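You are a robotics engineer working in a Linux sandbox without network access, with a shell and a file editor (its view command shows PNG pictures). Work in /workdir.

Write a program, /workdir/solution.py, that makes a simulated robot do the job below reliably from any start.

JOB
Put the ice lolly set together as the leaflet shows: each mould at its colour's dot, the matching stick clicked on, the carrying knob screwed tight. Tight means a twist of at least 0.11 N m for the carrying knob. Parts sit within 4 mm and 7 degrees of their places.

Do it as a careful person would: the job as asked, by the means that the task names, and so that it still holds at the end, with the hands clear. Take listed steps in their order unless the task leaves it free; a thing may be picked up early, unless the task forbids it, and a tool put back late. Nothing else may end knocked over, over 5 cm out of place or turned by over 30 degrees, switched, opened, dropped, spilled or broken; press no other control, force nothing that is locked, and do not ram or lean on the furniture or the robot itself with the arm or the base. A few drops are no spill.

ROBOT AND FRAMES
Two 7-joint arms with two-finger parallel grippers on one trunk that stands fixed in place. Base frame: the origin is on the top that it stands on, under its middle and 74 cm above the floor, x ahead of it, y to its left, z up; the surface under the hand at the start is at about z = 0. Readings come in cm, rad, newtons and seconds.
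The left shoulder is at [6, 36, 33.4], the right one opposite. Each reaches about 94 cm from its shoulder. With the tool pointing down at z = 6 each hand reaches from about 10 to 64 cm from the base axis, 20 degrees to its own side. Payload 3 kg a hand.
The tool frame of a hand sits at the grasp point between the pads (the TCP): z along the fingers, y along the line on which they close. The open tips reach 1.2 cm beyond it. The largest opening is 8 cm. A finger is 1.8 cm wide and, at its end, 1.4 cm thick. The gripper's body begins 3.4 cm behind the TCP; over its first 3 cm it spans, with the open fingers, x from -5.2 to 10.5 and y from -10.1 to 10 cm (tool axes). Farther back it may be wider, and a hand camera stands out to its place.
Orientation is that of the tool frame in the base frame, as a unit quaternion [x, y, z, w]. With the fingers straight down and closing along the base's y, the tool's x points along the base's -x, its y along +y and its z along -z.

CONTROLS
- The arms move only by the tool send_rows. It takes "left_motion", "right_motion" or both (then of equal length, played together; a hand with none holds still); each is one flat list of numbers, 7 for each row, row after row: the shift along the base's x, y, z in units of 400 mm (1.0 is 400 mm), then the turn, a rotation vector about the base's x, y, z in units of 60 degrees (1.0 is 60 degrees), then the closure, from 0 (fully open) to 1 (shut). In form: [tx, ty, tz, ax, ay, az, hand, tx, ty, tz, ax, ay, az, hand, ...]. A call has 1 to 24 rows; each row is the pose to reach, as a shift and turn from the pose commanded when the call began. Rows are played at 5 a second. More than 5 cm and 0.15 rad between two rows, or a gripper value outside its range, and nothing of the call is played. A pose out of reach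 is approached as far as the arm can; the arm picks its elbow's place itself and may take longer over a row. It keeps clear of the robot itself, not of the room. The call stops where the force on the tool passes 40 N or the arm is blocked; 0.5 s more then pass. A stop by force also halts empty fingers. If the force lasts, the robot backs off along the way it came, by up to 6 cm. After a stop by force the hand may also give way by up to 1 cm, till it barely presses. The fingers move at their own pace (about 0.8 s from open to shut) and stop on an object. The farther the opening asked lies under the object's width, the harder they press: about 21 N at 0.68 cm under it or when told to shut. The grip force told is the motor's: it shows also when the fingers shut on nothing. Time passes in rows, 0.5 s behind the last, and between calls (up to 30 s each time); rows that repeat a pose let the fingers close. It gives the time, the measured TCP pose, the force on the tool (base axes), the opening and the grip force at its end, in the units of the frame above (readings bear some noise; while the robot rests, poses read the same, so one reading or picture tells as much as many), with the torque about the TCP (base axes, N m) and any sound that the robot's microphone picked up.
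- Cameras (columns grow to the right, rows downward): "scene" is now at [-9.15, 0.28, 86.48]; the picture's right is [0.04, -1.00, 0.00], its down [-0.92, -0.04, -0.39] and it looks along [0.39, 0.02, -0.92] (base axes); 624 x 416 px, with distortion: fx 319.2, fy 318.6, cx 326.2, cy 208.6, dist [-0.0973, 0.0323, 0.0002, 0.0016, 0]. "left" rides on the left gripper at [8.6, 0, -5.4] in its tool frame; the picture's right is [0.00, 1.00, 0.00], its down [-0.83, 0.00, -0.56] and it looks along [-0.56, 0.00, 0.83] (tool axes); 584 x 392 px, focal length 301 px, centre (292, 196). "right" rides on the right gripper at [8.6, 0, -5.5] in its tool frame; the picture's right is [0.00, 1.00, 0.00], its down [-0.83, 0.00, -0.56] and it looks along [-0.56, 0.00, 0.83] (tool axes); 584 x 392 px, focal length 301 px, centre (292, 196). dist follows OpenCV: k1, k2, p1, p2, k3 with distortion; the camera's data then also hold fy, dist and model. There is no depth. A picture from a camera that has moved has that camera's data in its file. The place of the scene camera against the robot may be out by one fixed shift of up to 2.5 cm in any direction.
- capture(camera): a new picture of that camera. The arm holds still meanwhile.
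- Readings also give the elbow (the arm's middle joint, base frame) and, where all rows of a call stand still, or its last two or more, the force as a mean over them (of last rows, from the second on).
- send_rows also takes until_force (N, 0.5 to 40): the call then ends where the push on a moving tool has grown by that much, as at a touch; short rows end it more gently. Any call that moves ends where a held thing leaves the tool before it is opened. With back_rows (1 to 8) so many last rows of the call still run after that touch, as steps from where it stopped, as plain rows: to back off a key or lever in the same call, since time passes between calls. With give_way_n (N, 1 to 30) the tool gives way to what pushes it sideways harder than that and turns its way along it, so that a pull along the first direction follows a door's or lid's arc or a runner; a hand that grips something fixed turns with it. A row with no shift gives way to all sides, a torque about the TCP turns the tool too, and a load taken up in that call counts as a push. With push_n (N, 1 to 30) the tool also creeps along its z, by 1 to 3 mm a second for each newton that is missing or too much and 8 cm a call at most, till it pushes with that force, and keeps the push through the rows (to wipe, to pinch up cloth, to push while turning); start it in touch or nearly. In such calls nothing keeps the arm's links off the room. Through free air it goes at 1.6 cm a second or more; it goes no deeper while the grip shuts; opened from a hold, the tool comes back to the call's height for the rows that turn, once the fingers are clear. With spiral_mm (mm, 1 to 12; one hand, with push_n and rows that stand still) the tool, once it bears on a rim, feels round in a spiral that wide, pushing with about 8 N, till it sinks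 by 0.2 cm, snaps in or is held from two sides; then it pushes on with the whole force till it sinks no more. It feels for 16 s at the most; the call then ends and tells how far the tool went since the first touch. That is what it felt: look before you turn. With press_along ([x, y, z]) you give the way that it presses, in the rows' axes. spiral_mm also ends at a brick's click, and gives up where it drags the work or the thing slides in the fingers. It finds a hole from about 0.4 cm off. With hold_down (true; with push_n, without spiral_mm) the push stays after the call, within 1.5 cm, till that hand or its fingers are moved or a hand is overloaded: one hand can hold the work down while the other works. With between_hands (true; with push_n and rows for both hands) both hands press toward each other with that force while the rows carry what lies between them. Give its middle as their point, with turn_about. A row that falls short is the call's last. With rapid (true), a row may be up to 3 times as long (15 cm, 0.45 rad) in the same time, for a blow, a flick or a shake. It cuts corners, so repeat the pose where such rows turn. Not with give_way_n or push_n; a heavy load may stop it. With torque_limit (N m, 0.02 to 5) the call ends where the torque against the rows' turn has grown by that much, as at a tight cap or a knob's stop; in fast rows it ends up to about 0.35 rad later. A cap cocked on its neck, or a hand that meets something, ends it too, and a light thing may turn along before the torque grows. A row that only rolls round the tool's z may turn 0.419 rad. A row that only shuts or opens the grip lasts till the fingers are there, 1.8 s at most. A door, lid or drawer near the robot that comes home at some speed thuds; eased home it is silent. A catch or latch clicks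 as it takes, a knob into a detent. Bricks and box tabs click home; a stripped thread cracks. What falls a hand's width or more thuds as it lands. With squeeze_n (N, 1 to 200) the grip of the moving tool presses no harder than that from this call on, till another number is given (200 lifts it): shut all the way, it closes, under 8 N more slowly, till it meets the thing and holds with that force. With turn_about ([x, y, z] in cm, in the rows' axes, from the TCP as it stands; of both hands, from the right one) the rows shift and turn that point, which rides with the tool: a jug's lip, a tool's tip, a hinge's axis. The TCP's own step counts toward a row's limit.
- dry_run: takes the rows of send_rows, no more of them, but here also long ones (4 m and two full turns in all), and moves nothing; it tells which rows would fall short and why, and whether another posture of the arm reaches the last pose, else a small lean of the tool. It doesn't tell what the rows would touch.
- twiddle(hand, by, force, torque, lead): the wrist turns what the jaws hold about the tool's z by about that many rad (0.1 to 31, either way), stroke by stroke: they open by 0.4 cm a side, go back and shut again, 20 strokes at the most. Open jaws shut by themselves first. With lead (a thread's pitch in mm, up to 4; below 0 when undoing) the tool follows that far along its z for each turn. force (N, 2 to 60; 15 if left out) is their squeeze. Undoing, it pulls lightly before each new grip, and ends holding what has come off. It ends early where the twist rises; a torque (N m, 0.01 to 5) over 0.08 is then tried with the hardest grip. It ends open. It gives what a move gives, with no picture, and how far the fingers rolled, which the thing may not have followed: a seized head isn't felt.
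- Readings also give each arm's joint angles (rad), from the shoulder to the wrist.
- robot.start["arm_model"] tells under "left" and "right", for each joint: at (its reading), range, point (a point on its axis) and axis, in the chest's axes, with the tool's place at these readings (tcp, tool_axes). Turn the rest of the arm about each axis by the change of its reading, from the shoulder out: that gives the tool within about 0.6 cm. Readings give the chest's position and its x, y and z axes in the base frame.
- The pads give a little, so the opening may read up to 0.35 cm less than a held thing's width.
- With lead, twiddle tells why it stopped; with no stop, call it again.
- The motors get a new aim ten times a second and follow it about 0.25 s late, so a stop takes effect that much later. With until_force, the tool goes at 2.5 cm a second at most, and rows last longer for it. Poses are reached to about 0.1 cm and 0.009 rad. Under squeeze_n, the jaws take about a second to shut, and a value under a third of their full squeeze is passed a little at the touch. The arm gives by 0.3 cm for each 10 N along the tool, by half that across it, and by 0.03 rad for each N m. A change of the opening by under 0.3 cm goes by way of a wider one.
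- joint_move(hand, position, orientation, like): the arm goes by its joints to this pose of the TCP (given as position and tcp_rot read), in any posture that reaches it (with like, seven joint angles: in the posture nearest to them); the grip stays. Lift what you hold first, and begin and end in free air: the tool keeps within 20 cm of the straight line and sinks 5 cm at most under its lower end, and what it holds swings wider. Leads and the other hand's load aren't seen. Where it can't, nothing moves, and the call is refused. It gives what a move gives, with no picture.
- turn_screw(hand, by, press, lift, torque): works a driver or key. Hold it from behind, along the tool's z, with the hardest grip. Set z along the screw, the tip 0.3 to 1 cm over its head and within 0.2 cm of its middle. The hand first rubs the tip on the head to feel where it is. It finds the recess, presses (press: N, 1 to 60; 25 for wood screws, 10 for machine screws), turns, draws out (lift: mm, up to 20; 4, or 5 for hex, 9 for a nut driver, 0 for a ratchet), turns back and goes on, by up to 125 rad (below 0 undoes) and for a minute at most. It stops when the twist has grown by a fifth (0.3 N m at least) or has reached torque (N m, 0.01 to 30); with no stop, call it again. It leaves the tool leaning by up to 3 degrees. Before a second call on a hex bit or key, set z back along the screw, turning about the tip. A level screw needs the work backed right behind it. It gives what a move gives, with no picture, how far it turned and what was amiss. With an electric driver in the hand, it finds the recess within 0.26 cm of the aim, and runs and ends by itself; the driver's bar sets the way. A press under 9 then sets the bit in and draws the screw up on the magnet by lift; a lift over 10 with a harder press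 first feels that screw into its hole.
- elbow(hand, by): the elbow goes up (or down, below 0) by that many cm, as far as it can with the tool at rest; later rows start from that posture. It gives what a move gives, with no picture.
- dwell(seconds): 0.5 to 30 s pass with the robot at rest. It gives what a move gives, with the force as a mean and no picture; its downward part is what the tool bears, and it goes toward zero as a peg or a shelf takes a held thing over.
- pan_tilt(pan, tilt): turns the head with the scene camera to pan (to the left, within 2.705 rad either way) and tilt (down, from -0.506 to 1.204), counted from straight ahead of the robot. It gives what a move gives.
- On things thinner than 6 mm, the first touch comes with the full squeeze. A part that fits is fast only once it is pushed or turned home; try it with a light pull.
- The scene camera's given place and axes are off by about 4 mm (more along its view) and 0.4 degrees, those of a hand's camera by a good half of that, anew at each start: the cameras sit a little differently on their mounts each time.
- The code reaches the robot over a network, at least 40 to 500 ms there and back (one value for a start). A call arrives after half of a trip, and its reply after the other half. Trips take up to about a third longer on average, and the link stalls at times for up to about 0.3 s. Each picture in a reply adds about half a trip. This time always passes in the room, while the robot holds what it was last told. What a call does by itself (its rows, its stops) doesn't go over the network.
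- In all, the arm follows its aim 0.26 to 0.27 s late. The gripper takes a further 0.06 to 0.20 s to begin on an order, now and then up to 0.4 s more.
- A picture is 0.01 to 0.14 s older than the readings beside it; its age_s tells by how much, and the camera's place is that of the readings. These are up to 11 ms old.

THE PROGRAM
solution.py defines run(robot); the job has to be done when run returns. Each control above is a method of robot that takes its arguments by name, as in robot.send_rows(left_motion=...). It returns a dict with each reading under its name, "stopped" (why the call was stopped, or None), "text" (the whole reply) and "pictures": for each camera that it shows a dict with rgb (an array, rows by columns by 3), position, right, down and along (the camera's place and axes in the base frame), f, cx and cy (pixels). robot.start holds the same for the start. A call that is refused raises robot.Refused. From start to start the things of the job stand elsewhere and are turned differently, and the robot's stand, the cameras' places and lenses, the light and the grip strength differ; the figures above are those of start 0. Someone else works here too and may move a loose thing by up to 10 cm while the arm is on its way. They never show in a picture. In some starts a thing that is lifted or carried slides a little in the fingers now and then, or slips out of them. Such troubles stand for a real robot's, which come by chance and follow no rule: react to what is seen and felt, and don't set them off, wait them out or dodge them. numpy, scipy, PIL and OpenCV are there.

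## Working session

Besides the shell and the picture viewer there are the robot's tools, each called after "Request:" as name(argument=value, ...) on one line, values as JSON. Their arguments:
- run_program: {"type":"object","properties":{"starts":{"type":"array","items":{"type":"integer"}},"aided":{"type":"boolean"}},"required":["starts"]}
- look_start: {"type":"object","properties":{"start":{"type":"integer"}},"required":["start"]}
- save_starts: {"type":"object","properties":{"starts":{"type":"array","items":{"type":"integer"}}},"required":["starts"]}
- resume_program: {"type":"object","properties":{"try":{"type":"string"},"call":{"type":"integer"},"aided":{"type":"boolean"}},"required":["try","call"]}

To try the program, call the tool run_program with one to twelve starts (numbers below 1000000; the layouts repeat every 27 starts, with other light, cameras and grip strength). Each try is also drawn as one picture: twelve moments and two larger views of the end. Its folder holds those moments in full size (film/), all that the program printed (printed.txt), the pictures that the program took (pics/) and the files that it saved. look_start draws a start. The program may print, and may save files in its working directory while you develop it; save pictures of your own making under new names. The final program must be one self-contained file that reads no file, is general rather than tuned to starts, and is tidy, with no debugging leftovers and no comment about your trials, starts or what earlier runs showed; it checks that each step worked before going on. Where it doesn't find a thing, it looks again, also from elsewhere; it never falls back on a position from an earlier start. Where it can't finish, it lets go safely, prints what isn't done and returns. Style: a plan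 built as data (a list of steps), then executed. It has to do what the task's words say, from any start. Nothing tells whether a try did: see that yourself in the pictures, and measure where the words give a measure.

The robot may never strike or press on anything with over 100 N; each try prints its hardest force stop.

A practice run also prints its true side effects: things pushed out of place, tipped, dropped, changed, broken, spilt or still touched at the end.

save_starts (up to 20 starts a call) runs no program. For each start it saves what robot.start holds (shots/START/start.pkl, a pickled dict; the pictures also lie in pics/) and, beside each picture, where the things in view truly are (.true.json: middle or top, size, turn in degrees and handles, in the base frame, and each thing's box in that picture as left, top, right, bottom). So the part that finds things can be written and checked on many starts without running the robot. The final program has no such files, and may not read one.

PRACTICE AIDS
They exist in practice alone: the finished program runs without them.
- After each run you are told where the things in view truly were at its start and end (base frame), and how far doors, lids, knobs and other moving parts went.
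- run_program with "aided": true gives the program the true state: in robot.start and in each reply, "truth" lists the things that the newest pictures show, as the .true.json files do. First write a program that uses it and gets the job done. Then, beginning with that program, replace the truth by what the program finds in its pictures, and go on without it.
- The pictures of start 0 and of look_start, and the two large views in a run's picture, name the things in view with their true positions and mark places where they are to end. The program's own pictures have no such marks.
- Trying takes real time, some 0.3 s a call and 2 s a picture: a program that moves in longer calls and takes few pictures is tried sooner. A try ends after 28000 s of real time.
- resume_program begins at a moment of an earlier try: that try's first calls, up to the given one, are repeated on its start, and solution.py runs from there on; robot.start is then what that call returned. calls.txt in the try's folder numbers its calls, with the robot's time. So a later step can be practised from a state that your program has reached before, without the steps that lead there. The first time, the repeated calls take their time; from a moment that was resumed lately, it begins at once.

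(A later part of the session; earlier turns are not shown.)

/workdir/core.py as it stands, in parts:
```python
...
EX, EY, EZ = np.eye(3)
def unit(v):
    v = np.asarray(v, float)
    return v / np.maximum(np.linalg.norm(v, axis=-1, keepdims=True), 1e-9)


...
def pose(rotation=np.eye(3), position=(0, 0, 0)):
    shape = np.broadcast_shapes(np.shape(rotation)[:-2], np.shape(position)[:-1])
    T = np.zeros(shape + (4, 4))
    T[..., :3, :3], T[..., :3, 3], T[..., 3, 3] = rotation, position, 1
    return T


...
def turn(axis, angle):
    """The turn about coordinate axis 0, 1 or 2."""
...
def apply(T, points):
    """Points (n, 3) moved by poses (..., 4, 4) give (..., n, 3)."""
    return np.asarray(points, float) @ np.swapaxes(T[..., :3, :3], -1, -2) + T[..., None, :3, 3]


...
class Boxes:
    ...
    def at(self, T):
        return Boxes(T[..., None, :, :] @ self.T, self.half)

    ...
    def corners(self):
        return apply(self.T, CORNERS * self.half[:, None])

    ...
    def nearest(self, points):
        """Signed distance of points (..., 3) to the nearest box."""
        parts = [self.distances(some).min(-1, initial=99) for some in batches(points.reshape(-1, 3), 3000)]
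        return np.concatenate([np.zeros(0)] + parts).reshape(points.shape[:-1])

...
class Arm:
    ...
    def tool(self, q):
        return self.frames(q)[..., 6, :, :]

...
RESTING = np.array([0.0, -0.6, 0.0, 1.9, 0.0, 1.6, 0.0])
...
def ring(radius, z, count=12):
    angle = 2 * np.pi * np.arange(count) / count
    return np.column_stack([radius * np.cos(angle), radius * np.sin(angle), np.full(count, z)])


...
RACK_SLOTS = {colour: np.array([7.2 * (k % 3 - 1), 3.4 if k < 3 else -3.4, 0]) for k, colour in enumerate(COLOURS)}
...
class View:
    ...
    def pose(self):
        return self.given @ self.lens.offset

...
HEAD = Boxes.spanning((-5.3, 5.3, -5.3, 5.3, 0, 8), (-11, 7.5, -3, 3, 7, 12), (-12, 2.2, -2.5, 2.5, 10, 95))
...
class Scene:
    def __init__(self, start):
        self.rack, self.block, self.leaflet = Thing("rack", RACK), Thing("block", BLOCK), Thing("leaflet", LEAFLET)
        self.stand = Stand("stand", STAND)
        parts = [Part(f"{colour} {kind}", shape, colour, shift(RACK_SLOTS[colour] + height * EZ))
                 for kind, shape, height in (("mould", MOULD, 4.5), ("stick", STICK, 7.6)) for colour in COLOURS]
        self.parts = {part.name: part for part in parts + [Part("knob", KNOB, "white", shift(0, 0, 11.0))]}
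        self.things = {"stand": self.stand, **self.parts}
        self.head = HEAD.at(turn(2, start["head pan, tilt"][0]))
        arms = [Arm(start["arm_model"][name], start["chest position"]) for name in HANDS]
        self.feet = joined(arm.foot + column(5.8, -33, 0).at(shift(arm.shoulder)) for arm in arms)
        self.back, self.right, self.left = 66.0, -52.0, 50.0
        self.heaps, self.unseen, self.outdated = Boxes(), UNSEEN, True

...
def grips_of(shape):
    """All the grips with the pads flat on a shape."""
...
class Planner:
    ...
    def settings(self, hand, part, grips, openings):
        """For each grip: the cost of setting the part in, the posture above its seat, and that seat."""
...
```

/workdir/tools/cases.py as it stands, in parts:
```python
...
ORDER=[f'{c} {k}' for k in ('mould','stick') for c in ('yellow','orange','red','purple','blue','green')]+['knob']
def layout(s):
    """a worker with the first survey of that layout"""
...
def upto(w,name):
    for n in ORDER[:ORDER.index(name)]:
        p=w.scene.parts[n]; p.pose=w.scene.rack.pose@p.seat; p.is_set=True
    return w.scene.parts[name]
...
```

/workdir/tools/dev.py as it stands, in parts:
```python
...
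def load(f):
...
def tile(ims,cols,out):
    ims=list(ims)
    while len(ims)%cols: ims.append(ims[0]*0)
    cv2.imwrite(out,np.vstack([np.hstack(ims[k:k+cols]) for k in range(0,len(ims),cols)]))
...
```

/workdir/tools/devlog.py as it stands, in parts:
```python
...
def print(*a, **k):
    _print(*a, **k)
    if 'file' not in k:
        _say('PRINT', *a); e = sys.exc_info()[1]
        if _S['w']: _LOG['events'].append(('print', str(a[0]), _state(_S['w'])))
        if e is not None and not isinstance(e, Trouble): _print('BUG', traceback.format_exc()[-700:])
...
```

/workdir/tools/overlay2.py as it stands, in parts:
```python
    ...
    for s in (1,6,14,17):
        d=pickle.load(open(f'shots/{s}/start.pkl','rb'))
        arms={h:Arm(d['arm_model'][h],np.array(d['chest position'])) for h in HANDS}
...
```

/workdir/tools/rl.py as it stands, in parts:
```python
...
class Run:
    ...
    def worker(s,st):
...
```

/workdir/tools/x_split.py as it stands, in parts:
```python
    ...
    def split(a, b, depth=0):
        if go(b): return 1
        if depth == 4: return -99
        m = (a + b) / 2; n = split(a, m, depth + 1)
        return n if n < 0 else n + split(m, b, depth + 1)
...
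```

View /workdir/runs/032_start1000/pics/041_right.png

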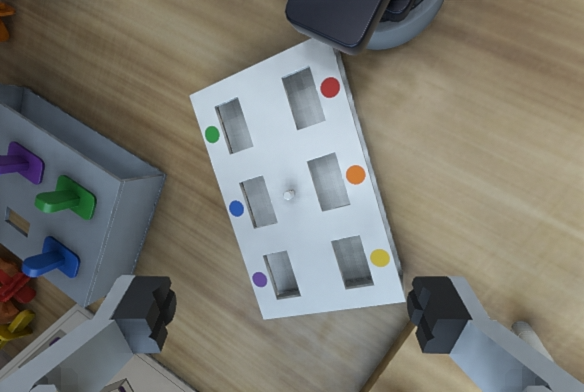

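```bash
cd /workdir && cat > /tmp/t.py <<'EOF'
from cases import *
R=Run('025_start1')
for name in ('red mould','red stick','green mould','green stick'):
  for pan in (-0.45,-0.3,-0.223,-0.15,-0.07,0.05,0.2,0.5,0.8):
    w=R.worker([e for e in R.events if e[0]=='survey'][0][2]); w.scene.head=HEAD.at(turn(2,pan))
    for h in w.robot.hands: h.q=RESTING.copy(); h.tool=h.aim=h.arm.tool(h.q)
    p=upto(w,name); g=grips_of(p.shape); g=g[(g.short<0.6)&(g.cost<1)]
    out=[]
    for h in w.robot.hands:
        c=w.planner.settings(h,p,g.tool,g.opening)[0]+g.cost; k=c.argmin()
        out.append(f"{h.name} n={np.sum(c<np.inf)} best {c[k]:.1f} z{g.tool[k][2,3]:.1f} w{g.width[k]} p{np.degrees(np.arccos(-g.tool[k][2,2].clip(-1,1))):.0f} s{g.short[k]}")
    print(name,pan,*out)
EOF
./py /tmp/t.py
```

```text
red mould -0.45 left n=10 best 2.0 z3.6 w2.5 p15 s0.0 right n=12 best 1.5 z3.6 w2.5 p15 s0.0
red mould -0.3 left n=0 best inf z3.6 w2.5 p0 s0.0 right n=0 best inf z3.6 w2.5 p0 s0.0
red mould -0.223 left n=0 best inf z3.6 w2.5 p0 s0.0 right n=0 best inf z3.6 w2.5 p0 s0.0
red mould -0.15 left n=0 best inf z3.6 w2.5 p0 s0.0 right n=0 best inf z3.6 w2.5 p0 s0.0
red mould -0.07 left n=2 best 4.1 z4.0 w2.5 p30 s0.5 right n=2 best 3.9 z4.0 w2.5 p30 s0.5
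red mould 0.05 left n=2 best 4.1 z4.0 w2.5 p30 s0.5 right n=2 best 3.9 z4.0 w2.5 p30 s0.5
red mould 0.2 left n=0 best inf z3.6 w2.5 p0 s0.0 right n=0 best inf z3.6 w2.5 p0 s0.0
red mould 0.5 left n=2 best 2.6 z3.6 w4.5 p0 s0.0 right n=2 best 2.9 z3.6 w4.5 p0 s0.0
red mould 0.8 left n=4 best 2.6 z3.6 w4.5 p0 s0.0 right n=4 best 2.9 z3.6 w4.5 p0 s0.0
red stick -0.45 left n=26 best 0.9 z3.3 w1.2 p0 s0.0 right n=22 best 1.4 z3.3 w1.2 p0 s0.0
red stick -0.3 left n=24 best 2.0 z3.1 w2.2 p0 s0.0 right n=20 best 2.2 z3.1 w2.2 p0 s0.0
red stick -0.223 left n=20 best 2.1 z3.1 w2.2 p0 s0.0 right n=16 best 2.4 z3.1 w2.2 p0 s0.0
red stick -0.15 left n=26 best 2.3 z3.3 w1.2 p0 s0.0 right n=22 best 2.3 z3.8 w1.2 p15 s0.5
red stick -0.07 left n=26 best 2.0 z3.3 w1.2 p0 s0.0 right n=22 best 1.9 z3.3 w1.2 p15 s0.0
red stick 0.05 left n=16 best 1.7 z3.3 w1.2 p0 s0.0 right n=12 best 1.6 z3.3 w1.2 p15 s0.0
red stick 0.2 left n=26 best 1.6 z3.1 w2.2 p0 s0.0 right n=22 best 1.6 z3.3 w1.2 p15 s0.0
red stick 0.5 left n=20 best 1.6 z3.1 w2.2 p0 s0.0 right n=16 best 1.8 z3.1 w2.2 p0 s0.0
red stick 0.8 left n=26 best 0.9 z3.3 w1.2 p0 s0.0 right n=22 best 1.4 z3.3 w1.2 p15 s0.0
green mould -0.45 left n=8 best 1.9 z4.1 w2.5 p15 s0.5 right n=12 best 1.1 z3.6 w2.5 p15 s0.0
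green mould -0.3 left n=6 best 2.5 z4.0 w2.5 p30 s0.5 right n=8 best 2.1 z4.0 w2.5 p30 s0.5
green mould -0.223 left n=6 best 2.6 z3.6 w2.5 p30 s0.0 right n=8 best 2.2 z3.6 w2.5 p30 s0.0
green mould -0.15 left n=6 best 2.5 z4.0 w2.5 p30 s0.5 right n=8 best 2.1 z4.0 w2.5 p30 s0.5
green mould -0.07 left n=8 best 2.5 z4.0 w2.5 p30 s0.5 right n=12 best 2.1 z4.0 w2.5 p30 s0.5
green mould 0.05 left n=10 best 2.5 z4.0 w2.5 p30 s0.5 right n=12 best 2.1 z4.0 w2.5 p30 s0.5
green mould 0.2 left n=14 best 2.5 z3.6 w2.5 p15 s0.0 right n=12 best 2.1 z4.0 w2.5 p30 s0.5
green mould 0.5 left n=10 best 2.5 z4.0 w2.5 p30 s0.5 right n=8 best 2.1 z4.0 w2.5 p30 s0.5
green mould 0.8 left n=14 best 0.7 z3.6 w2.5 p0 s0.0 right n=14 best 1.1 z3.6 w2.5 p15 s0.0
green stick -0.45 left n=28 best 0.8 z3.3 w1.2 p0 s0.0 right n=20 best 0.9 z3.3 w1.2 p15 s0.0
green stick -0.3 left n=28 best 0.8 z3.3 w1.2 p0 s0.0 right n=20 best 0.9 z3.3 w1.2 p15 s0.0
green stick -0.223 left n=28 best 0.8 z3.3 w1.2 p0 s0.0 right n=18 best 1.0 z3.3 w1.2 p15 s0.0
green stick -0.15 left n=28 best 0.8 z3.3 w1.2 p0 s0.0 right n=18 best 1.0 z3.3 w1.2 p15 s0.0
green stick -0.07 left n=28 best 0.8 z3.3 w1.2 p0 s0.0 right n=18 best 1.1 z3.3 w1.2 p15 s0.0
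green stick 0.05 left n=28 best 0.8 z3.3 w1.2 p0 s0.0 right n=18 best 1.2 z3.3 w1.2 p15 s0.0
green stick 0.2 left n=28 best 0.8 z3.3 w1.2 p0 s0.0 right n=18 best 1.2 z3.3 w1.2 p15 s0.0
green stick 0.5 left n=28 best 0.8 z3.3 w1.2 p0 s0.0 right n=18 best 1.2 z3.3 w1.2 p15 s0.0
green stick 0.8 left n=28 best 0.8 z3.3 w1.2 p0 s0.0 right n=20 best 1.0 z3.3 w1.2 p15 s0.0
```

```bash
cd /workdir && cat > /tmp/t2.py <<'EOF'
import cv2,numpy as np,glob
fs=['runs/032_start1000/pics/%s.png'%n for n in ('017_left','030_right','034_left','037_left','041_right','043_right')]
ims=[cv2.imread(f) for f in fs]
cv2.imwrite('view/a.png',np.vstack([np.hstack(ims[:3]),np.hstack(ims[3:])]))
EOF
./py /tmp/t2.py
```

```text
(no output)
```

View /workdir/view/a.png

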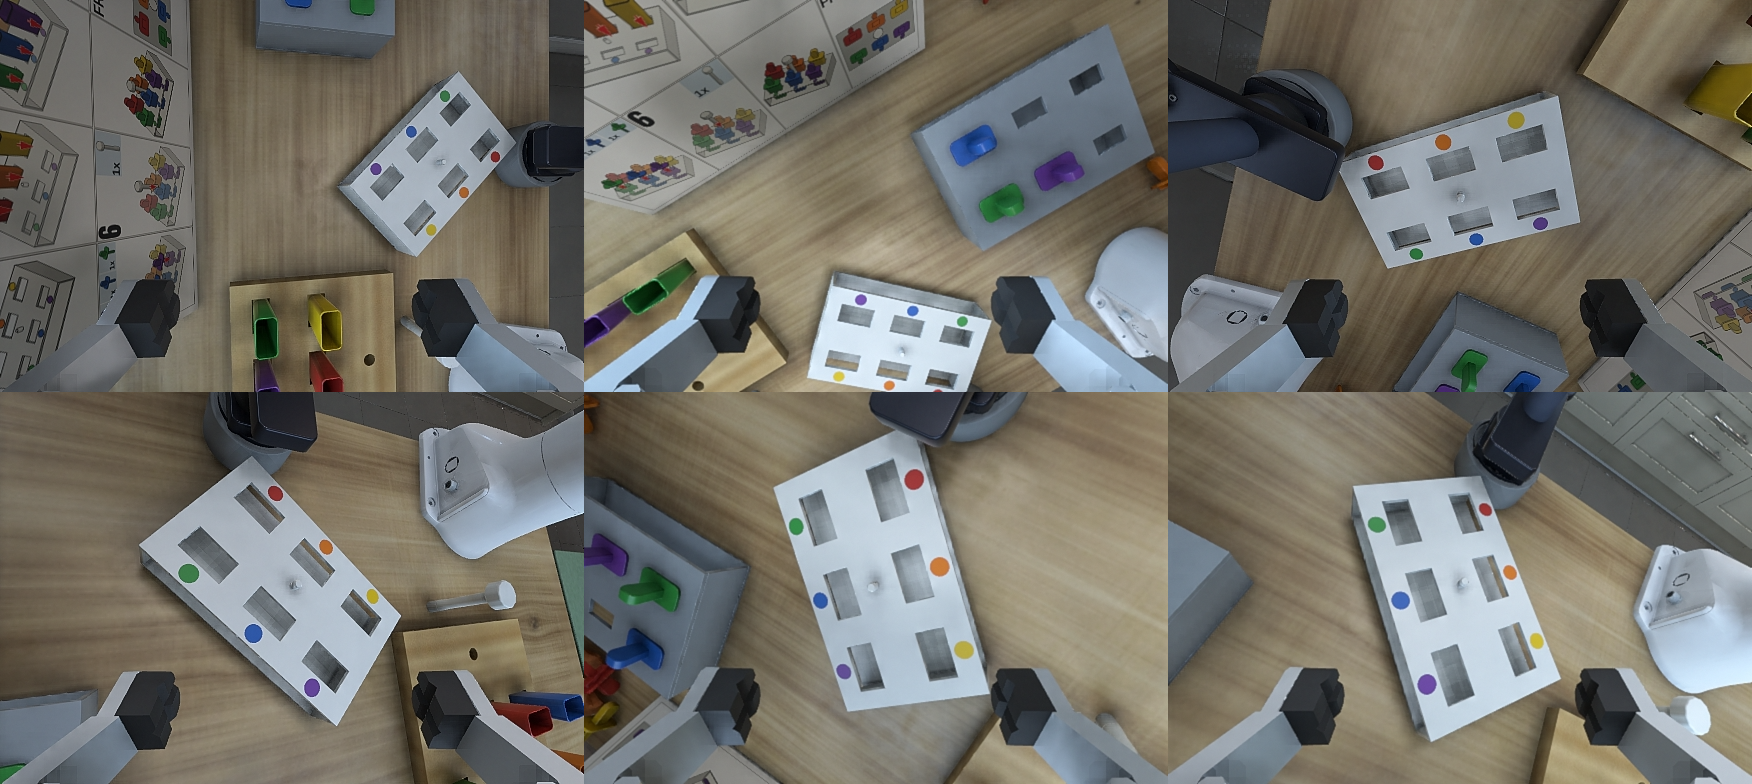

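```bash
cd /workdir && for s in 1001 1007 1009; do echo == $s; cat runs/032_start$s/printed.txt; awk '{print $4}' runs/032_start$s/calls.txt | sort | uniq -c; grep -vE "^[0-9]+ [0-9.]+ s [a-z_]+$" runs/032_start$s/calls.txt | head; ls runs/032_start$s/film; done; cat runs/032_start1001/pics/041_right.json 2>/dev/null || cat $(ls runs/032_start1001/pics/*.json | tail -1)
```

```text
== 1001
Trying to start the carrying knob on its stud: the fingers did not get all the way in.
Trying to start the carrying knob on its stud: the fingers did not get all the way in.
Trying to start the carrying knob on its stud: the left arm was stopped on its way.
Trying to start the carrying knob on its stud: the left arm was stopped on its way.
The lolly set is put together.
     96 capture
    164 joint_move
    270 send_rows
00_0s.png
01_35s.png
02_90s.png
03_136s.png
04_193s.png
05_270s.png
06_338s.png
07_471s.png
08_645s.png
09_840s.png
10_940s.png
11_1061s.png
== 1007
Trying to click the orange stick on: it did not come away.
Trying to click the orange stick on: the orange stick is not where it was.
The lolly set is put together.
    113 capture
    192 joint_move
    285 send_rows
00_0s.png
01_67s.png
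02_96s.png
03_142s.png
04_202s.png
05_287s.png
06_360s.png
07_530s.png
08_762s.png
09_991s.png
10_1103s.png
11_1226s.png
== 1009
The lolly set is put together.
     79 capture
    122 joint_move
    264 send_rows
00_0s.png
01_36s.png
02_104s.png
03_132s.png
04_188s.png
05_269s.png
06_372s.png
07_521s.png
08_720s.png
09_853s.png
10_1000s.png
11_1132s.png
{"position": [27.61, -2.41, 29.92], "right": [-0.3891, 0.7969, 0.462], "down": [0.886, 0.4609, -0.0488], "along": [-0.2518, 0.3903, -0.8856], "f": 301.3, "cx": 292.0, "cy": 196.0, "age_s": 0.029}
```

View /workdir/runs/032_start1001/film.png

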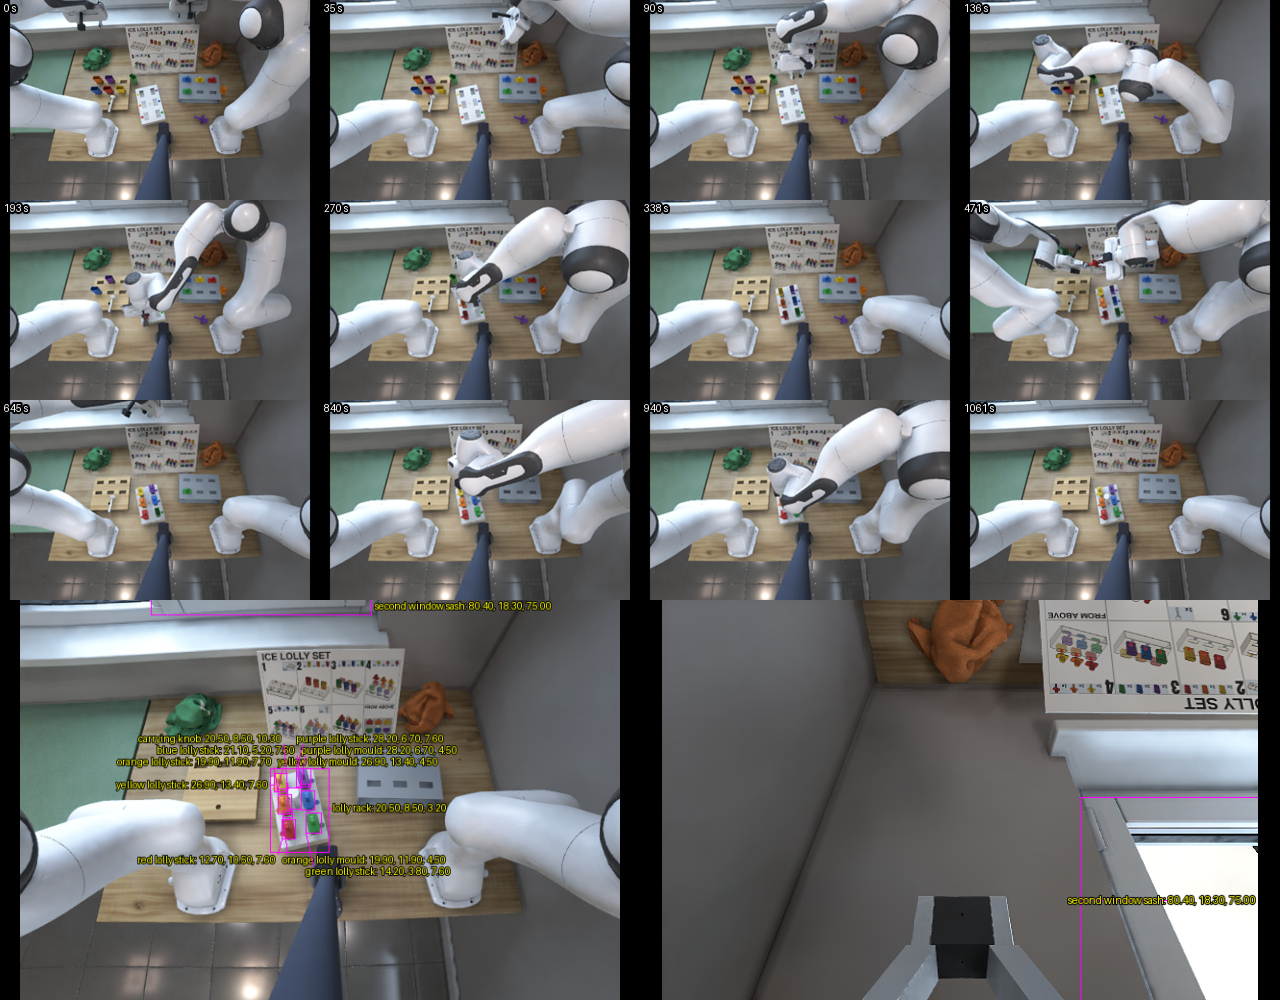

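```bash
cd /workdir && cat > /tmp/t.py <<'EOF'
from cases import *
for s in range(27):
    w=layout(s)
    if w is None: print(s,'none'); continue
    sc=w.scene; yaw=np.degrees(np.arctan2(*sc.rack.pose[1::-1,0]))
    slots=apply(sc.rack.pose,[v+10*EZ for v in RACK_SLOTS.values()])
    gaps={pan:HEAD.at(turn(2,pan)).nearest(slots).min() for pan in (-1.2,-0.8,-0.3,0,0.2,0.8,1.2)}
    print(s,sc.rack.pose[:2,3].round(1),round(yaw),' '.join(f'{p}:{g:.1f}' for p,g in gaps.items()))
    if gaps[0]<11:
        for pan in (-1.4,-1.0,-0.4,-0.2,0,0.2,1.0,1.4):
            w=layout(s); w.scene.head=HEAD.at(turn(2,pan)); out=[]
            for name in ORDER:
                p=upto(w,name); g=grips_of(p.shape); g=g[(g.short<0.6)&(g.cost<1)]
                out.append(min((w.planner.settings(h,p,g.tool,g.opening)[0]+g.cost).min() for h in w.robot.hands))
            print('    ',pan,np.round(out,1),flush=True)
EOF
timeout 560 ./py /tmp/t.py
```

```text
0 [32.5  6.2] 73 -1.2:20.7 -0.8:19.8 -0.3:19.1 0:19.7 0.2:19.3 0.8:19.8 1.2:20.6
1 [18.6  1.8] 45 -1.2:5.1 -0.8:4.2 -0.3:3.4 0:3.6 0.2:3.2 0.8:4.2 1.2:5.7
     -1.4 [0.2 1.4 1.3 0.  0.8 0.7 0.3 0.7 1.2 0.1 0.  1.2 0.3]
     -1.0 [0.3 1.3 1.1 0.  0.7 0.7 0.3 0.8 0.9 0.1 0.  1.1 0.3]
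     -0.4 [0.2 1.3 2.4 0.  0.5 1.9 0.3 0.8 1.3 0.1 0.  0.9 0.2]
     -0.2 [0.1 1.3 inf 0.  0.5 2.1 0.3 0.8 2.1 0.1 0.  1.  0.2]
     0 [0.1 1.3 3.7 0.  0.7 2.1 0.3 0.8 1.6 0.1 0.  1.1 0.3]
     0.2 [0.1 1.3 inf 0.  0.8 2.1 0.3 0.8 1.6 0.1 0.  1.2 0.3]
     1.0 [0.3 1.3 2.4 0.  0.5 0.7 0.3 0.7 0.9 0.1 0.  0.9 0.2]
     1.4 [0.1 1.3 2.8 0.  0.7 0.7 0.3 0.8 1.  0.1 0.  1.2 0.3]
2 [20.4  8. ] 13 -1.2:9.2 -0.8:7.6 -0.3:6.6 0:6.6 0.2:7.0 0.8:6.8 1.2:7.5
     -1.4 [0.  0.7 1.  0.  1.1 0.8 0.  0.5 1.2 0.  0.5 0.9 0.3]
     -1.0 [0.  0.8 0.9 0.  1.1 0.8 0.  0.5 1.2 0.  0.5 0.9 0.3]
     -0.4 [0.  0.8 0.9 0.  0.8 0.8 0.  0.5 1.2 0.  0.5 0.8 0.3]
     -0.2 [0.  0.7 0.9 0.  0.7 0.8 0.  0.5 1.2 0.  0.5 0.8 0.3]
     0 [0.  0.7 0.9 0.  0.9 0.8 0.  0.5 1.2 0.  0.5 0.8 0.3]
     0.2 [0.  0.7 0.9 0.  1.1 0.8 0.  0.5 1.2 0.  0.5 0.8 0.3]
     1.0 [0.  0.8 0.9 0.  1.  0.8 0.  0.5 1.2 0.  0.5 0.8 0.3]
     1.4 [0.  0.7 0.9 0.  0.8 0.8 0.  0.5 1.2 0.  0.6 0.8 0.3]
3 [32.6  0.4] -177 -1.2:18.9 -0.8:18.1 -0.3:17.4 0:17.7 0.2:17.8 0.8:17.8 1.2:18.5
4 [28.1  6.6] -103 -1.2:16.8 -0.8:15.9 -0.3:15.2 0:15.7 0.2:15.4 0.8:15.9 1.2:16.7
5 [30.3  0.3] -70 -1.2:19.9 -0.8:18.3 -0.3:17.4 0:17.4 0.2:17.8 0.8:17.5 1.2:18.1
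6 [ 28.4 -10.2] 170 -1.2:15.4 -0.8:14.7 -0.3:15.1 0:14.7 0.2:14.6 0.8:15.7 1.2:17.3
7 [28.5  6.1] -10 -1.2:15.7 -0.8:14.1 -0.3:13.2 0:13.4 0.2:13.7 0.8:13.5 1.2:14.1
8 [30.2 -4.4] -86 -1.2:20.1 -0.8:19.1 -0.3:18.4 0:18.8 0.2:18.8 0.8:18.9 1.2:19.6
9 [22.7  2.1] -70 -1.2:13.4 -0.8:12.2 -0.3:11.4 0:10.7 0.2:10.8 0.8:10.7 1.2:11.4
     -1.4 [0.  0.5 0.  0.  1.2 0.6 0.  0.  0.  0.3 0.7 0.7 0. ]
     -1.0 [0.  0.5 0.  0.3 0.6 0.6 0.  0.  0.  0.5 0.1 0.7 0. ]
     -0.4 [0.  0.5 0.  0.3 0.9 0.6 0.  0.  0.  0.5 0.2 0.7 0. ]
     -0.2 [0.  0.5 0.  0.2 1.  0.9 0.  0.  0.  0.5 0.4 0.7 0. ]
     0 [0.  0.5 0.  0.  0.9 2.2 0.  0.  0.  0.3 0.4 0.7 0. ]
     0.2 [0.  0.5 0.  0.  0.8 1.5 0.  0.  0.  0.2 0.3 0.7 0. ]
     1.0 [0.  0.5 0.  0.3 0.8 1.3 0.  0.  0.  0.5 0.2 0.7 0. ]
     1.4 [0.  0.5 0.  0.3 1.  0.6 0.  0.  0.  0.5 0.5 0.7 0. ]
10 [22.4 -0.7] 70 -1.2:10.6 -0.8:9.8 -0.3:10.3 0:9.8 0.2:10.0 0.8:11.4 1.2:12.7
     -1.4 [0.2 1.3 0.6 0.  0.6 0.  0.3 0.7 0.8 0.  0.  0.  0. ]
     -1.0 [0.3 0.9 1.5 0.  0.6 0.  0.3 0.2 0.8 0.  0.  0.  0. ]
     -0.4 [0.1 1.2 2.9 0.  0.6 0.  0.3 0.3 0.8 0.  0.  0.  0. ]
     -0.2 [0.  1.3 2.9 0.  0.6 0.  0.2 0.5 0.8 0.  0.  0.  0. ]
     0 [0.  1.3 2.7 0.  0.6 0.  0.3 0.5 0.8 0.  0.  0.  0. ]
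     0.2 [0.2 1.1 2.6 0.  0.6 0.  0.3 0.4 0.8 0.  0.  0.  0. ]
     1.0 [0.3 1.1 0.6 0.  0.6 0.  0.3 0.4 0.8 0.  0.  0.  0. ]
     1.4 [0.1 1.3 0.6 0.  0.6 0.  0.3 0.6 0.8 0.  0.  0.  0. ]
11 [17.1  0.5] -98 -1.2:6.9 -0.8:6.0 -0.3:5.7 0:6.1 0.2:6.2 0.8:6.7 1.2:7.5
     -1.4 [0.5 1.  0.3 1.6 2.1 0.7 0.5 0.3 0.3 1.4 1.4 1.2 0.2]
     -1.0 [0.5 0.9 0.4 1.5 2.1 0.7 0.5 0.2 0.4 1.  1.5 1.2 0.2]
     -0.4 [0.5 0.5 0.2 1.5 2.7 0.7 0.5 0.  0.3 1.3 1.6 1.1 0.2]
     -0.2 [0.5 0.6 0.  1.6 2.6 0.7 0.5 0.  0.1 1.3 1.2 1.1 0.2]
     0 [0.5 0.8 0.1 1.6 2.5 0.7 0.5 0.2 0.3 1.6 1.3 1.2 0.2]
     0.2 [0.5 0.9 0.3 1.6 2.5 0.7 0.5 0.2 0.3 1.9 1.3 1.  0.2]
     1.0 [0.5 0.6 0.3 1.5 2.1 0.9 0.5 0.  0.4 1.2 1.6 1.2 0.2]
     1.4 [0.5 1.  0.2 1.6 2.1 1.1 0.5 0.2 0.3 1.4 1.4 1.2 0.3]
12 [28.4  3. ] 170 -1.2:14.6 -0.8:13.4 -0.3:12.7 0:13.2 0.2:13.0 0.8:13.4 1.2:14.2
13 [32.9  3.6] -163 -1.2:19.8 -0.8:18.3 -0.3:17.5 0:17.6 0.2:18.0 0.8:17.7 1.2:18.4
14 [29.  -6.5] -155 -1.2:14.8 -0.8:14.1 -0.3:14.6 0:14.0 0.2:14.1 0.8:15.2 1.2:16.8
15 [24.7  0.4] -47 -1.2:12.2 -0.8:10.6 -0.3:9.6 0:9.8 0.2:10.1 0.8:9.9 1.2:10.6
     -1.4 [0.  0.5 0.2 0.  0.6 0.7 0.  0.  0.3 0.  0.  0.7 0. ]
     -1.0 [0.  0.5 0.3 0.  0.6 0.7 0.  0.  0.5 0.  0.  0.7 0. ]
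     -0.4 [0.  0.5 0.1 0.  0.6 0.9 0.  0.  0.3 0.  0.  0.7 0. ]
     -0.2 [0.  0.5 0.  0.  0.6 0.8 0.  0.  0.1 0.  0.  0.7 0. ]
     0 [0.  0.5 0.  0.  0.6 0.8 0.  0.  0.  0.  0.  0.7 0. ]
     0.2 [0.  0.5 0.2 0.  0.6 0.8 0.  0.  0.2 0.  0.  0.7 0. ]
     1.0 [0.  0.5 0.3 0.  0.6 0.7 0.  0.  0.5 0.  0.  0.7 0. ]
     1.4 [0.  0.5 0.3 0.  0.7 0.7 0.  0.  0.2 0.  0.  0.7 0. ]
16 [25.5 -4. ] -90 -1.2:15.4 -0.8:14.7 -0.3:14.3 0:14.6 0.2:14.4 0.8:14.7 1.2:15.4
17 [26.8 -6.5] -5 -1.2:13.2 -0.8:12.6 -0.3:12.3 0:12.4 0.2:12.0 0.8:12.9 1.2:14.3
18 [32.9  2.2] -31 -1.2:19.2 -0.8:17.9 -0.3:17.1 0:17.5 0.2:17.6 0.8:17.6 1.2:18.2
19 [24.7 -0.7] -167 -1.2:11.0 -0.8:9.6 -0.3:8.8 0:9.4 0.2:9.2 0.8:9.6 1.2:10.4
     -1.4 [0.4 0.5 0.  0.5 0.5 0.  0.5 0.1 0.  0.6 0.  0.  0. ]
     -1.0 [0.4 0.5 0.  0.8 0.5 0.  0.7 0.1 0.  0.8 0.  0.  0. ]
     -0.4 [0.4 0.5 0.  0.6 0.5 0.  0.7 0.1 0.  0.6 0.  0.  0. ]
     -0.2 [0.4 0.5 0.  0.5 0.5 0.  0.7 0.1 0.  0.5 0.  0.  0. ]
```

```bash
cd /workdir && cat > /tmp/t2.py <<'EOF'
from dev import *
import json
def ov(f,pan):
    im=cv2.imread(f+'.png'); j=json.load(open(f+'.json')); im=cv2.resize(cv2.convertScaleAbs(im,alpha=1.6),None,fx=1.5,fy=1.5)
    R=np.array([j[k] for k in ('right','down','along')]); 
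    for p,col in ((pan,(0,255,0)),(0,(0,0,255))):
        C=HEAD[1:2].at(turn(2,p)).corners()[0]; l=(C-j['position'])@R.T; px=1.5*(np.array([j['cx'],j['cy']])+j['f']*l[:,:2]/l[:,2:])
        for a in range(8):
            for b in range(a):
                if bin(a^b).count('1')==1: cv2.line(im,tuple(np.int32(px[a])),tuple(np.int32(px[b])),col,1)
    return im
ims=[ov('runs/032_start1000/pics/'+n,-0.223) for n in ('017_left','034_left','037_left','043_right')]
tile(ims,2,'view/a.png')
EOF
./py /tmp/t2.py
```

```text
(no output)
```

View /workdir/view/a.png

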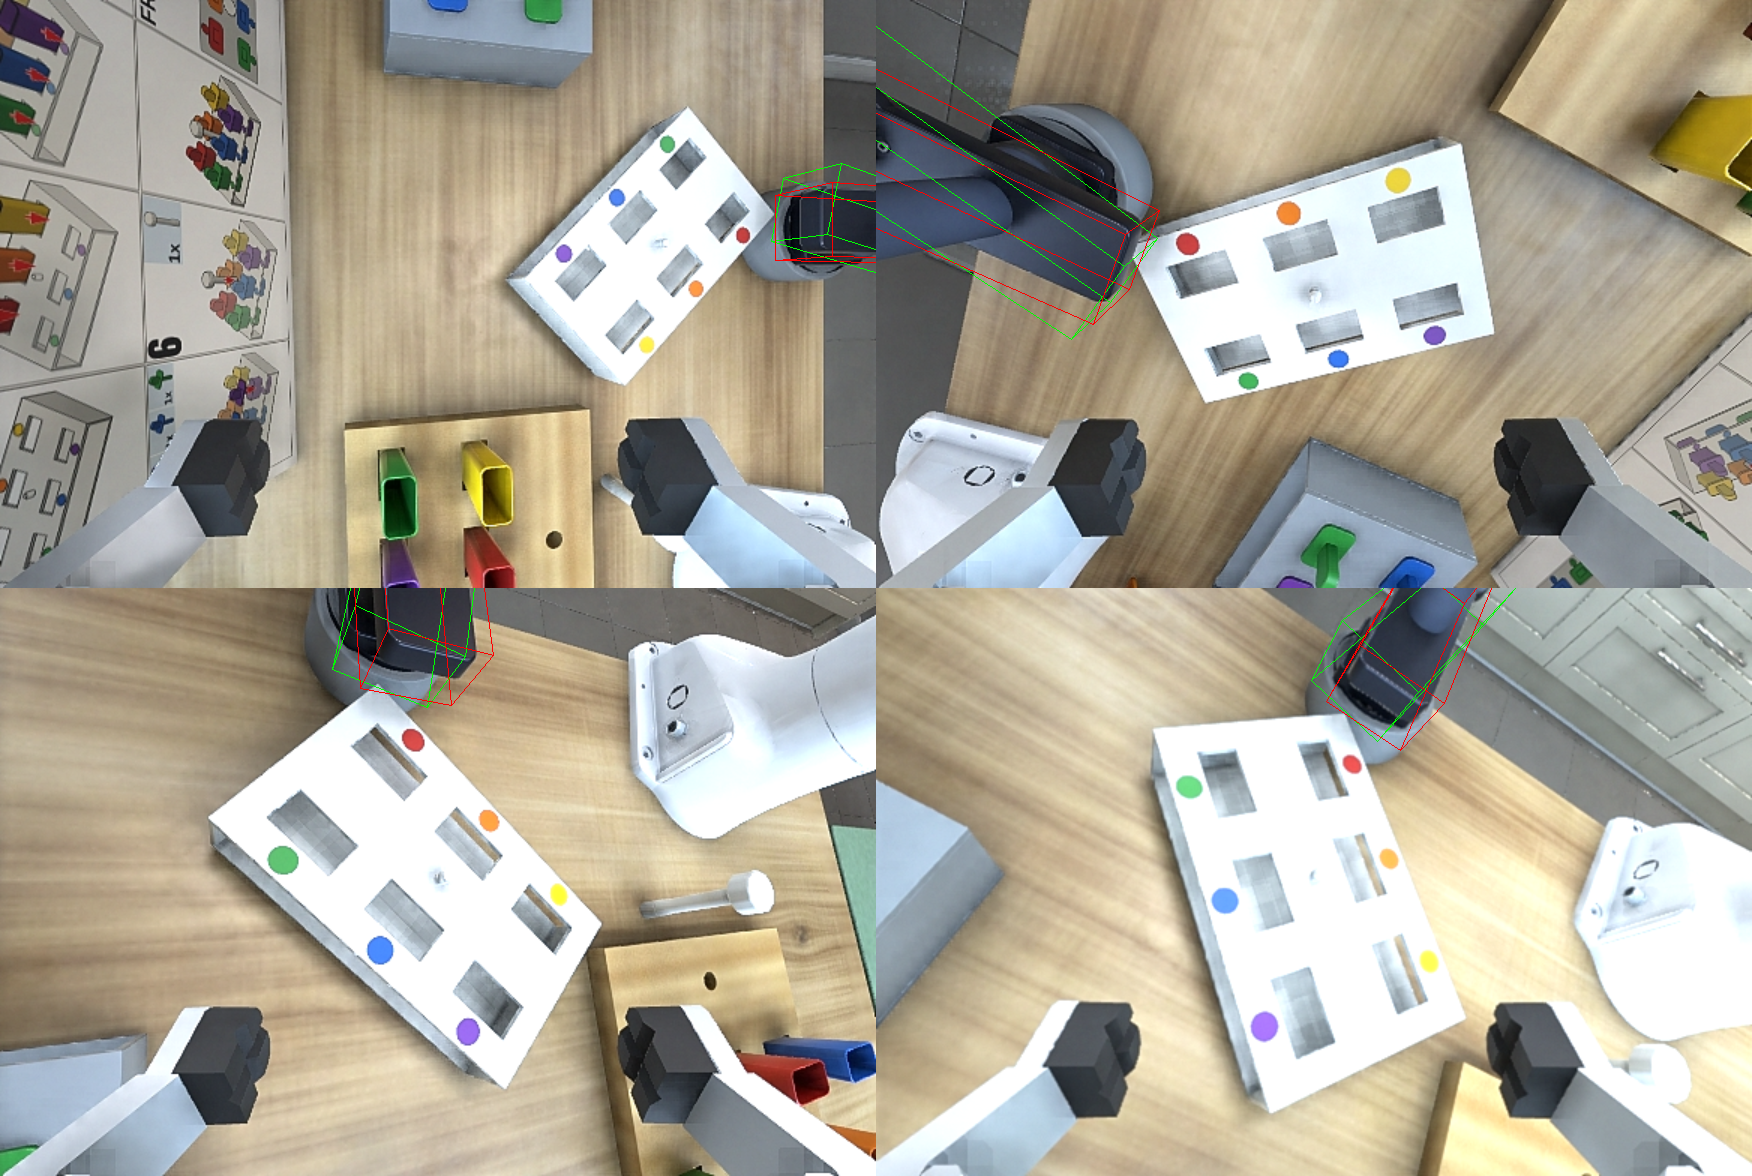

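```bash
cd /workdir && cat > /tmp/t2.py <<'EOF'
from dev import *
import json
def ov(f,pan):
    im=cv2.imread(f+'.png'); j=json.load(open(f+'.json')); im=cv2.resize(cv2.convertScaleAbs(im,alpha=1.8),None,fx=2,fy=2)
    R=np.array([j[k] for k in ('right','down','along')]); 
    P=lambda C:(lambda l:2*(np.array([j['cx'],j['cy']])+j['f']*l[:,:2]/l[:,2:]))((C-j['position'])@R.T)
    for p,col in ((pan,(0,255,0)),(0,(0,0,255))):
        px=P(HEAD[1:2].at(turn(2,p)).corners()[0])
        for a in range(8):
            for b in range(a):
                if bin(a^b).count('1')==1: cv2.line(im,tuple(np.int32(px[a])),tuple(np.int32(px[b])),col,1)
    u,v=P(np.array([[2,0,10.]]))[0]
    im=cv2.warpAffine(im,np.float32([[1,0,200-u],[0,1,200-v]]),(400,400)); cv2.putText(im,f'{f[5:20]} {pan}',(5,15),0,.5,(0,255,255)); return im
ims=[]
for d in sorted(glob.glob('runs/02[2357]_start*')+glob.glob('runs/032_start*')):
    s=int(d.split('start')[1]); 
    try: pan=pickle.load(open(f'shots/{s}/start.pkl','rb'))['head pan, tilt'][0]
    except FileNotFoundError: continue
    if abs(pan)<0.135: continue
    best=[]
    for f in glob.glob(d+'/pics/*[tT].json'):
        j=json.load(open(f)); R=np.array([j[k] for k in ('right','down','along')]); l=(np.array([0,0,10.])-j['position'])@R.T
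        if l[2]>5:
            px=j['f']*l[:2]/l[2]; best.append((max(abs(px[0])/292,abs(px[1]+40)/196)+l[2]/100,f[:-5]))
    for _,f in sorted(best)[:2]: ims.append(ov(f,pan))
print(len(ims)); tile(ims[:15],5,'view/a.png')
EOF
./py /tmp/t2.py
```

```text
18
```

View /workdir/view/a.png

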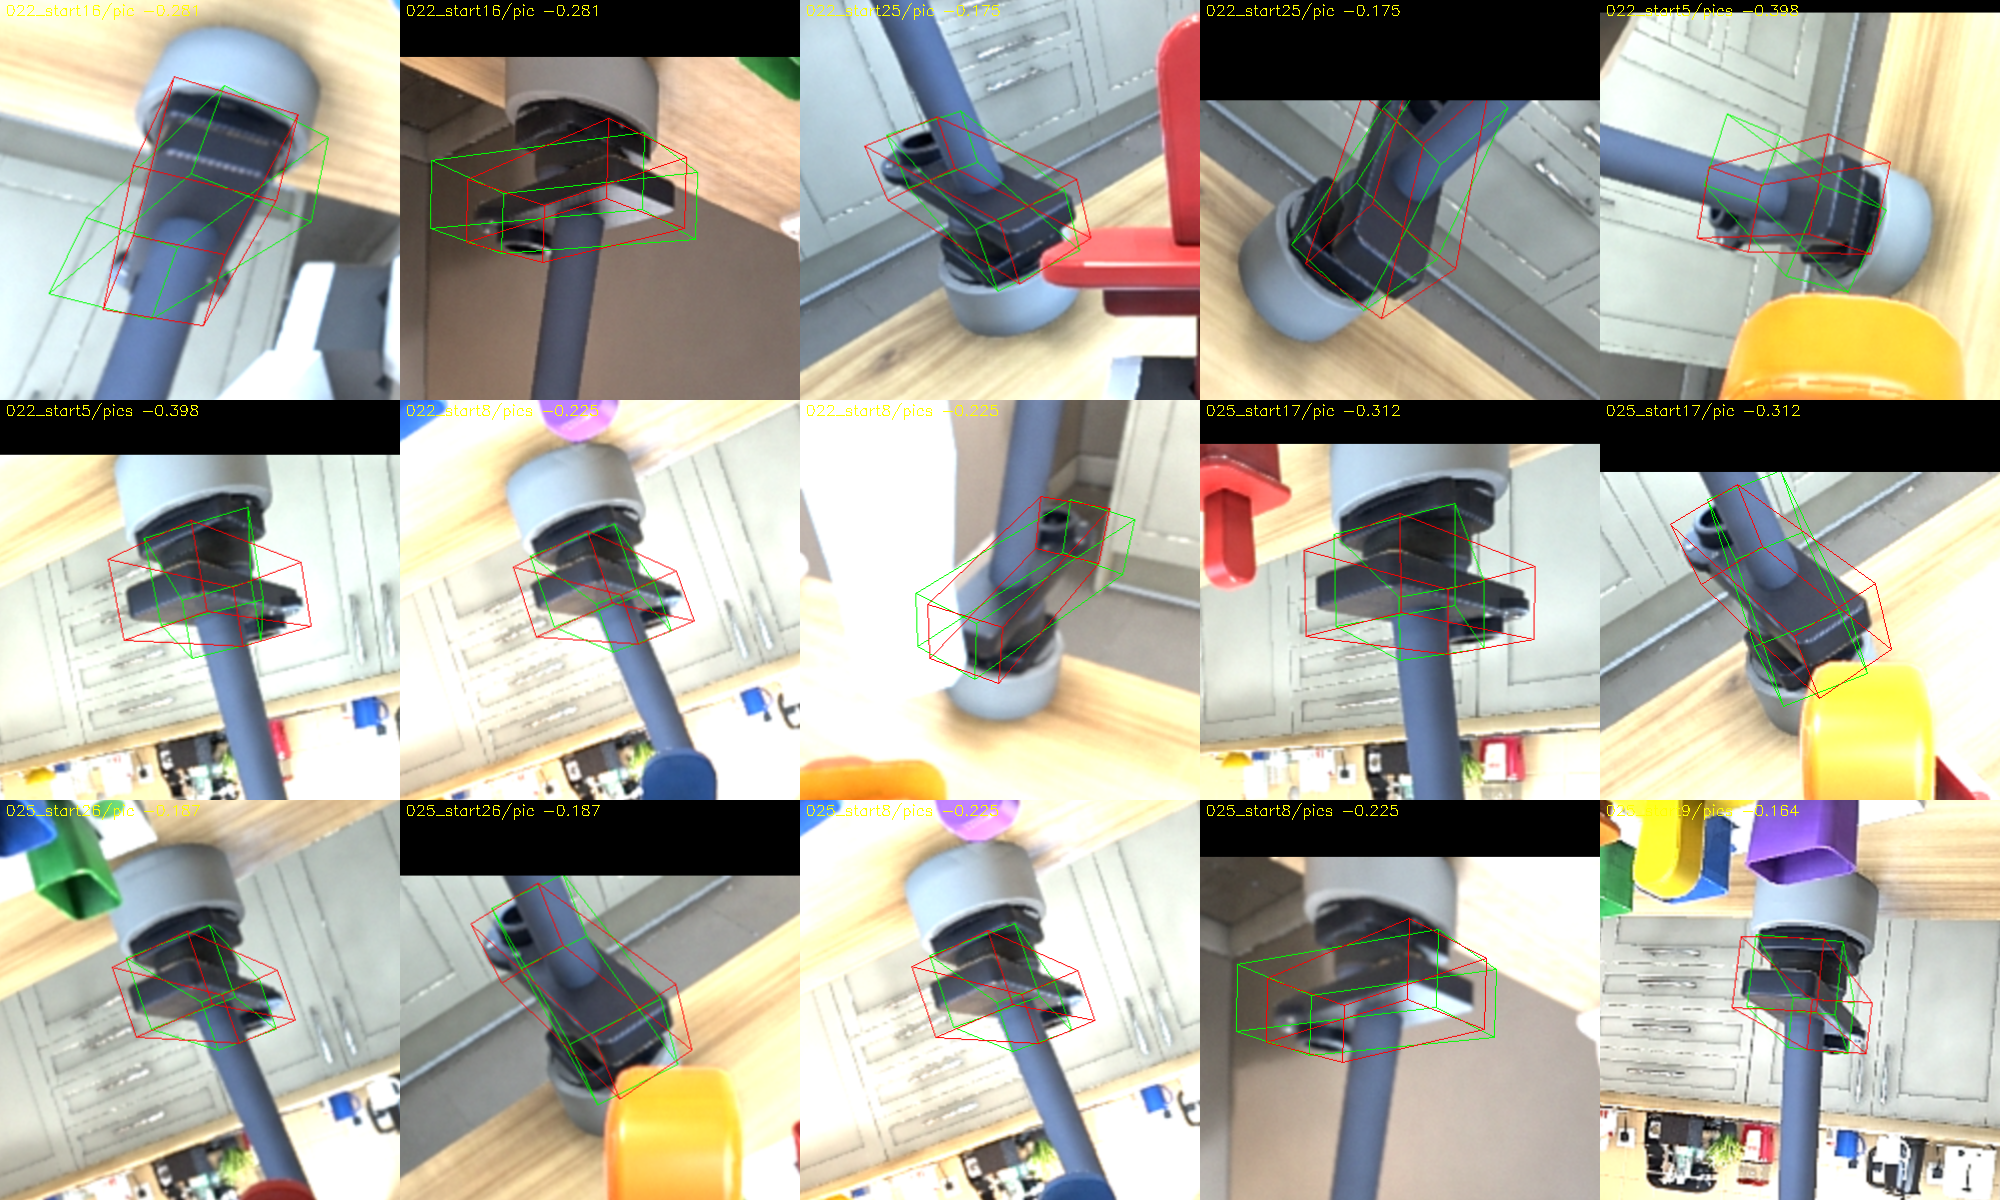

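```bash
cd /workdir && cat > /tmp/t2.py <<'EOF'
from dev import *
import json,sys
B=eval(sys.argv[1])
def ov(f):
    k=4
    im=cv2.imread(f+'.png'); j=json.load(open(f+'.json')); im=cv2.resize(cv2.convertScaleAbs(im,alpha=1.8),None,fx=k,fy=k,interpolation=cv2.INTER_CUBIC)
    R=np.array([j[k] for k in ('right','down','along')]); 
    P=lambda C:(lambda l:k*(np.array([j['cx'],j['cy']])+j['f']*l[:,:2]/l[:,2:]))((C-j['position'])@R.T)
    for C,col in zip(B.corners(),((0,0,255),(0,255,0),(255,0,255),(255,255,0))):
        px=P(C)
        for a in range(8):
            for b in range(a):
                if bin(a^b).count('1')==1: cv2.line(im,tuple(np.int32(px[a])),tuple(np.int32(px[b])),col,1)
    for r,z in ((5.0,0),(5.0,4.5)): cv2.polylines(im,[np.int32(P(ring(r,z,40)))],True,(0,255,255),1)
    u,v=P(np.array([[2,0,7.]]))[0]
    im=cv2.warpAffine(im,np.float32([[1,0,320-u],[0,1,320-v]]),(640,640)); cv2.putText(im,f'{f[5:30]}',(5,15),0,.5,(0,255,255)); return im
best=[]
for f in glob.glob('runs/02[57]_start*/pics/*[tT].json'):
    j=json.load(open(f)); R=np.array([j[k] for k in ('right','down','along')]); d=np.array([2,0,8.])-j['position']; l=d@R.T
    if l[2]>5:
        px=j['f']*l[:2]/l[2]
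        if abs(px[0])<220 and -130<px[1]<20: best.append((np.linalg.norm(l),unit(d),f[:-5]))
fs=[]
for want in ((0,1,0),(0,-1,0),(-1,0,0),(0,0,-1),(-.5,.7,-.5),(-.5,-.7,-.5)):
    fs.append(min(best,key=lambda b:b[0]/60-b[1]@unit(want))[2])
tile([ov(f) for f in fs],3,'view/a.png')
EOF
./py /tmp/t2.py "Boxes.spanning((-10.5,6.6,-2.4,2.4,8.3,10.6),(-4,4,-3,3,4.5,8.3))"
```

```text
(no output)
```

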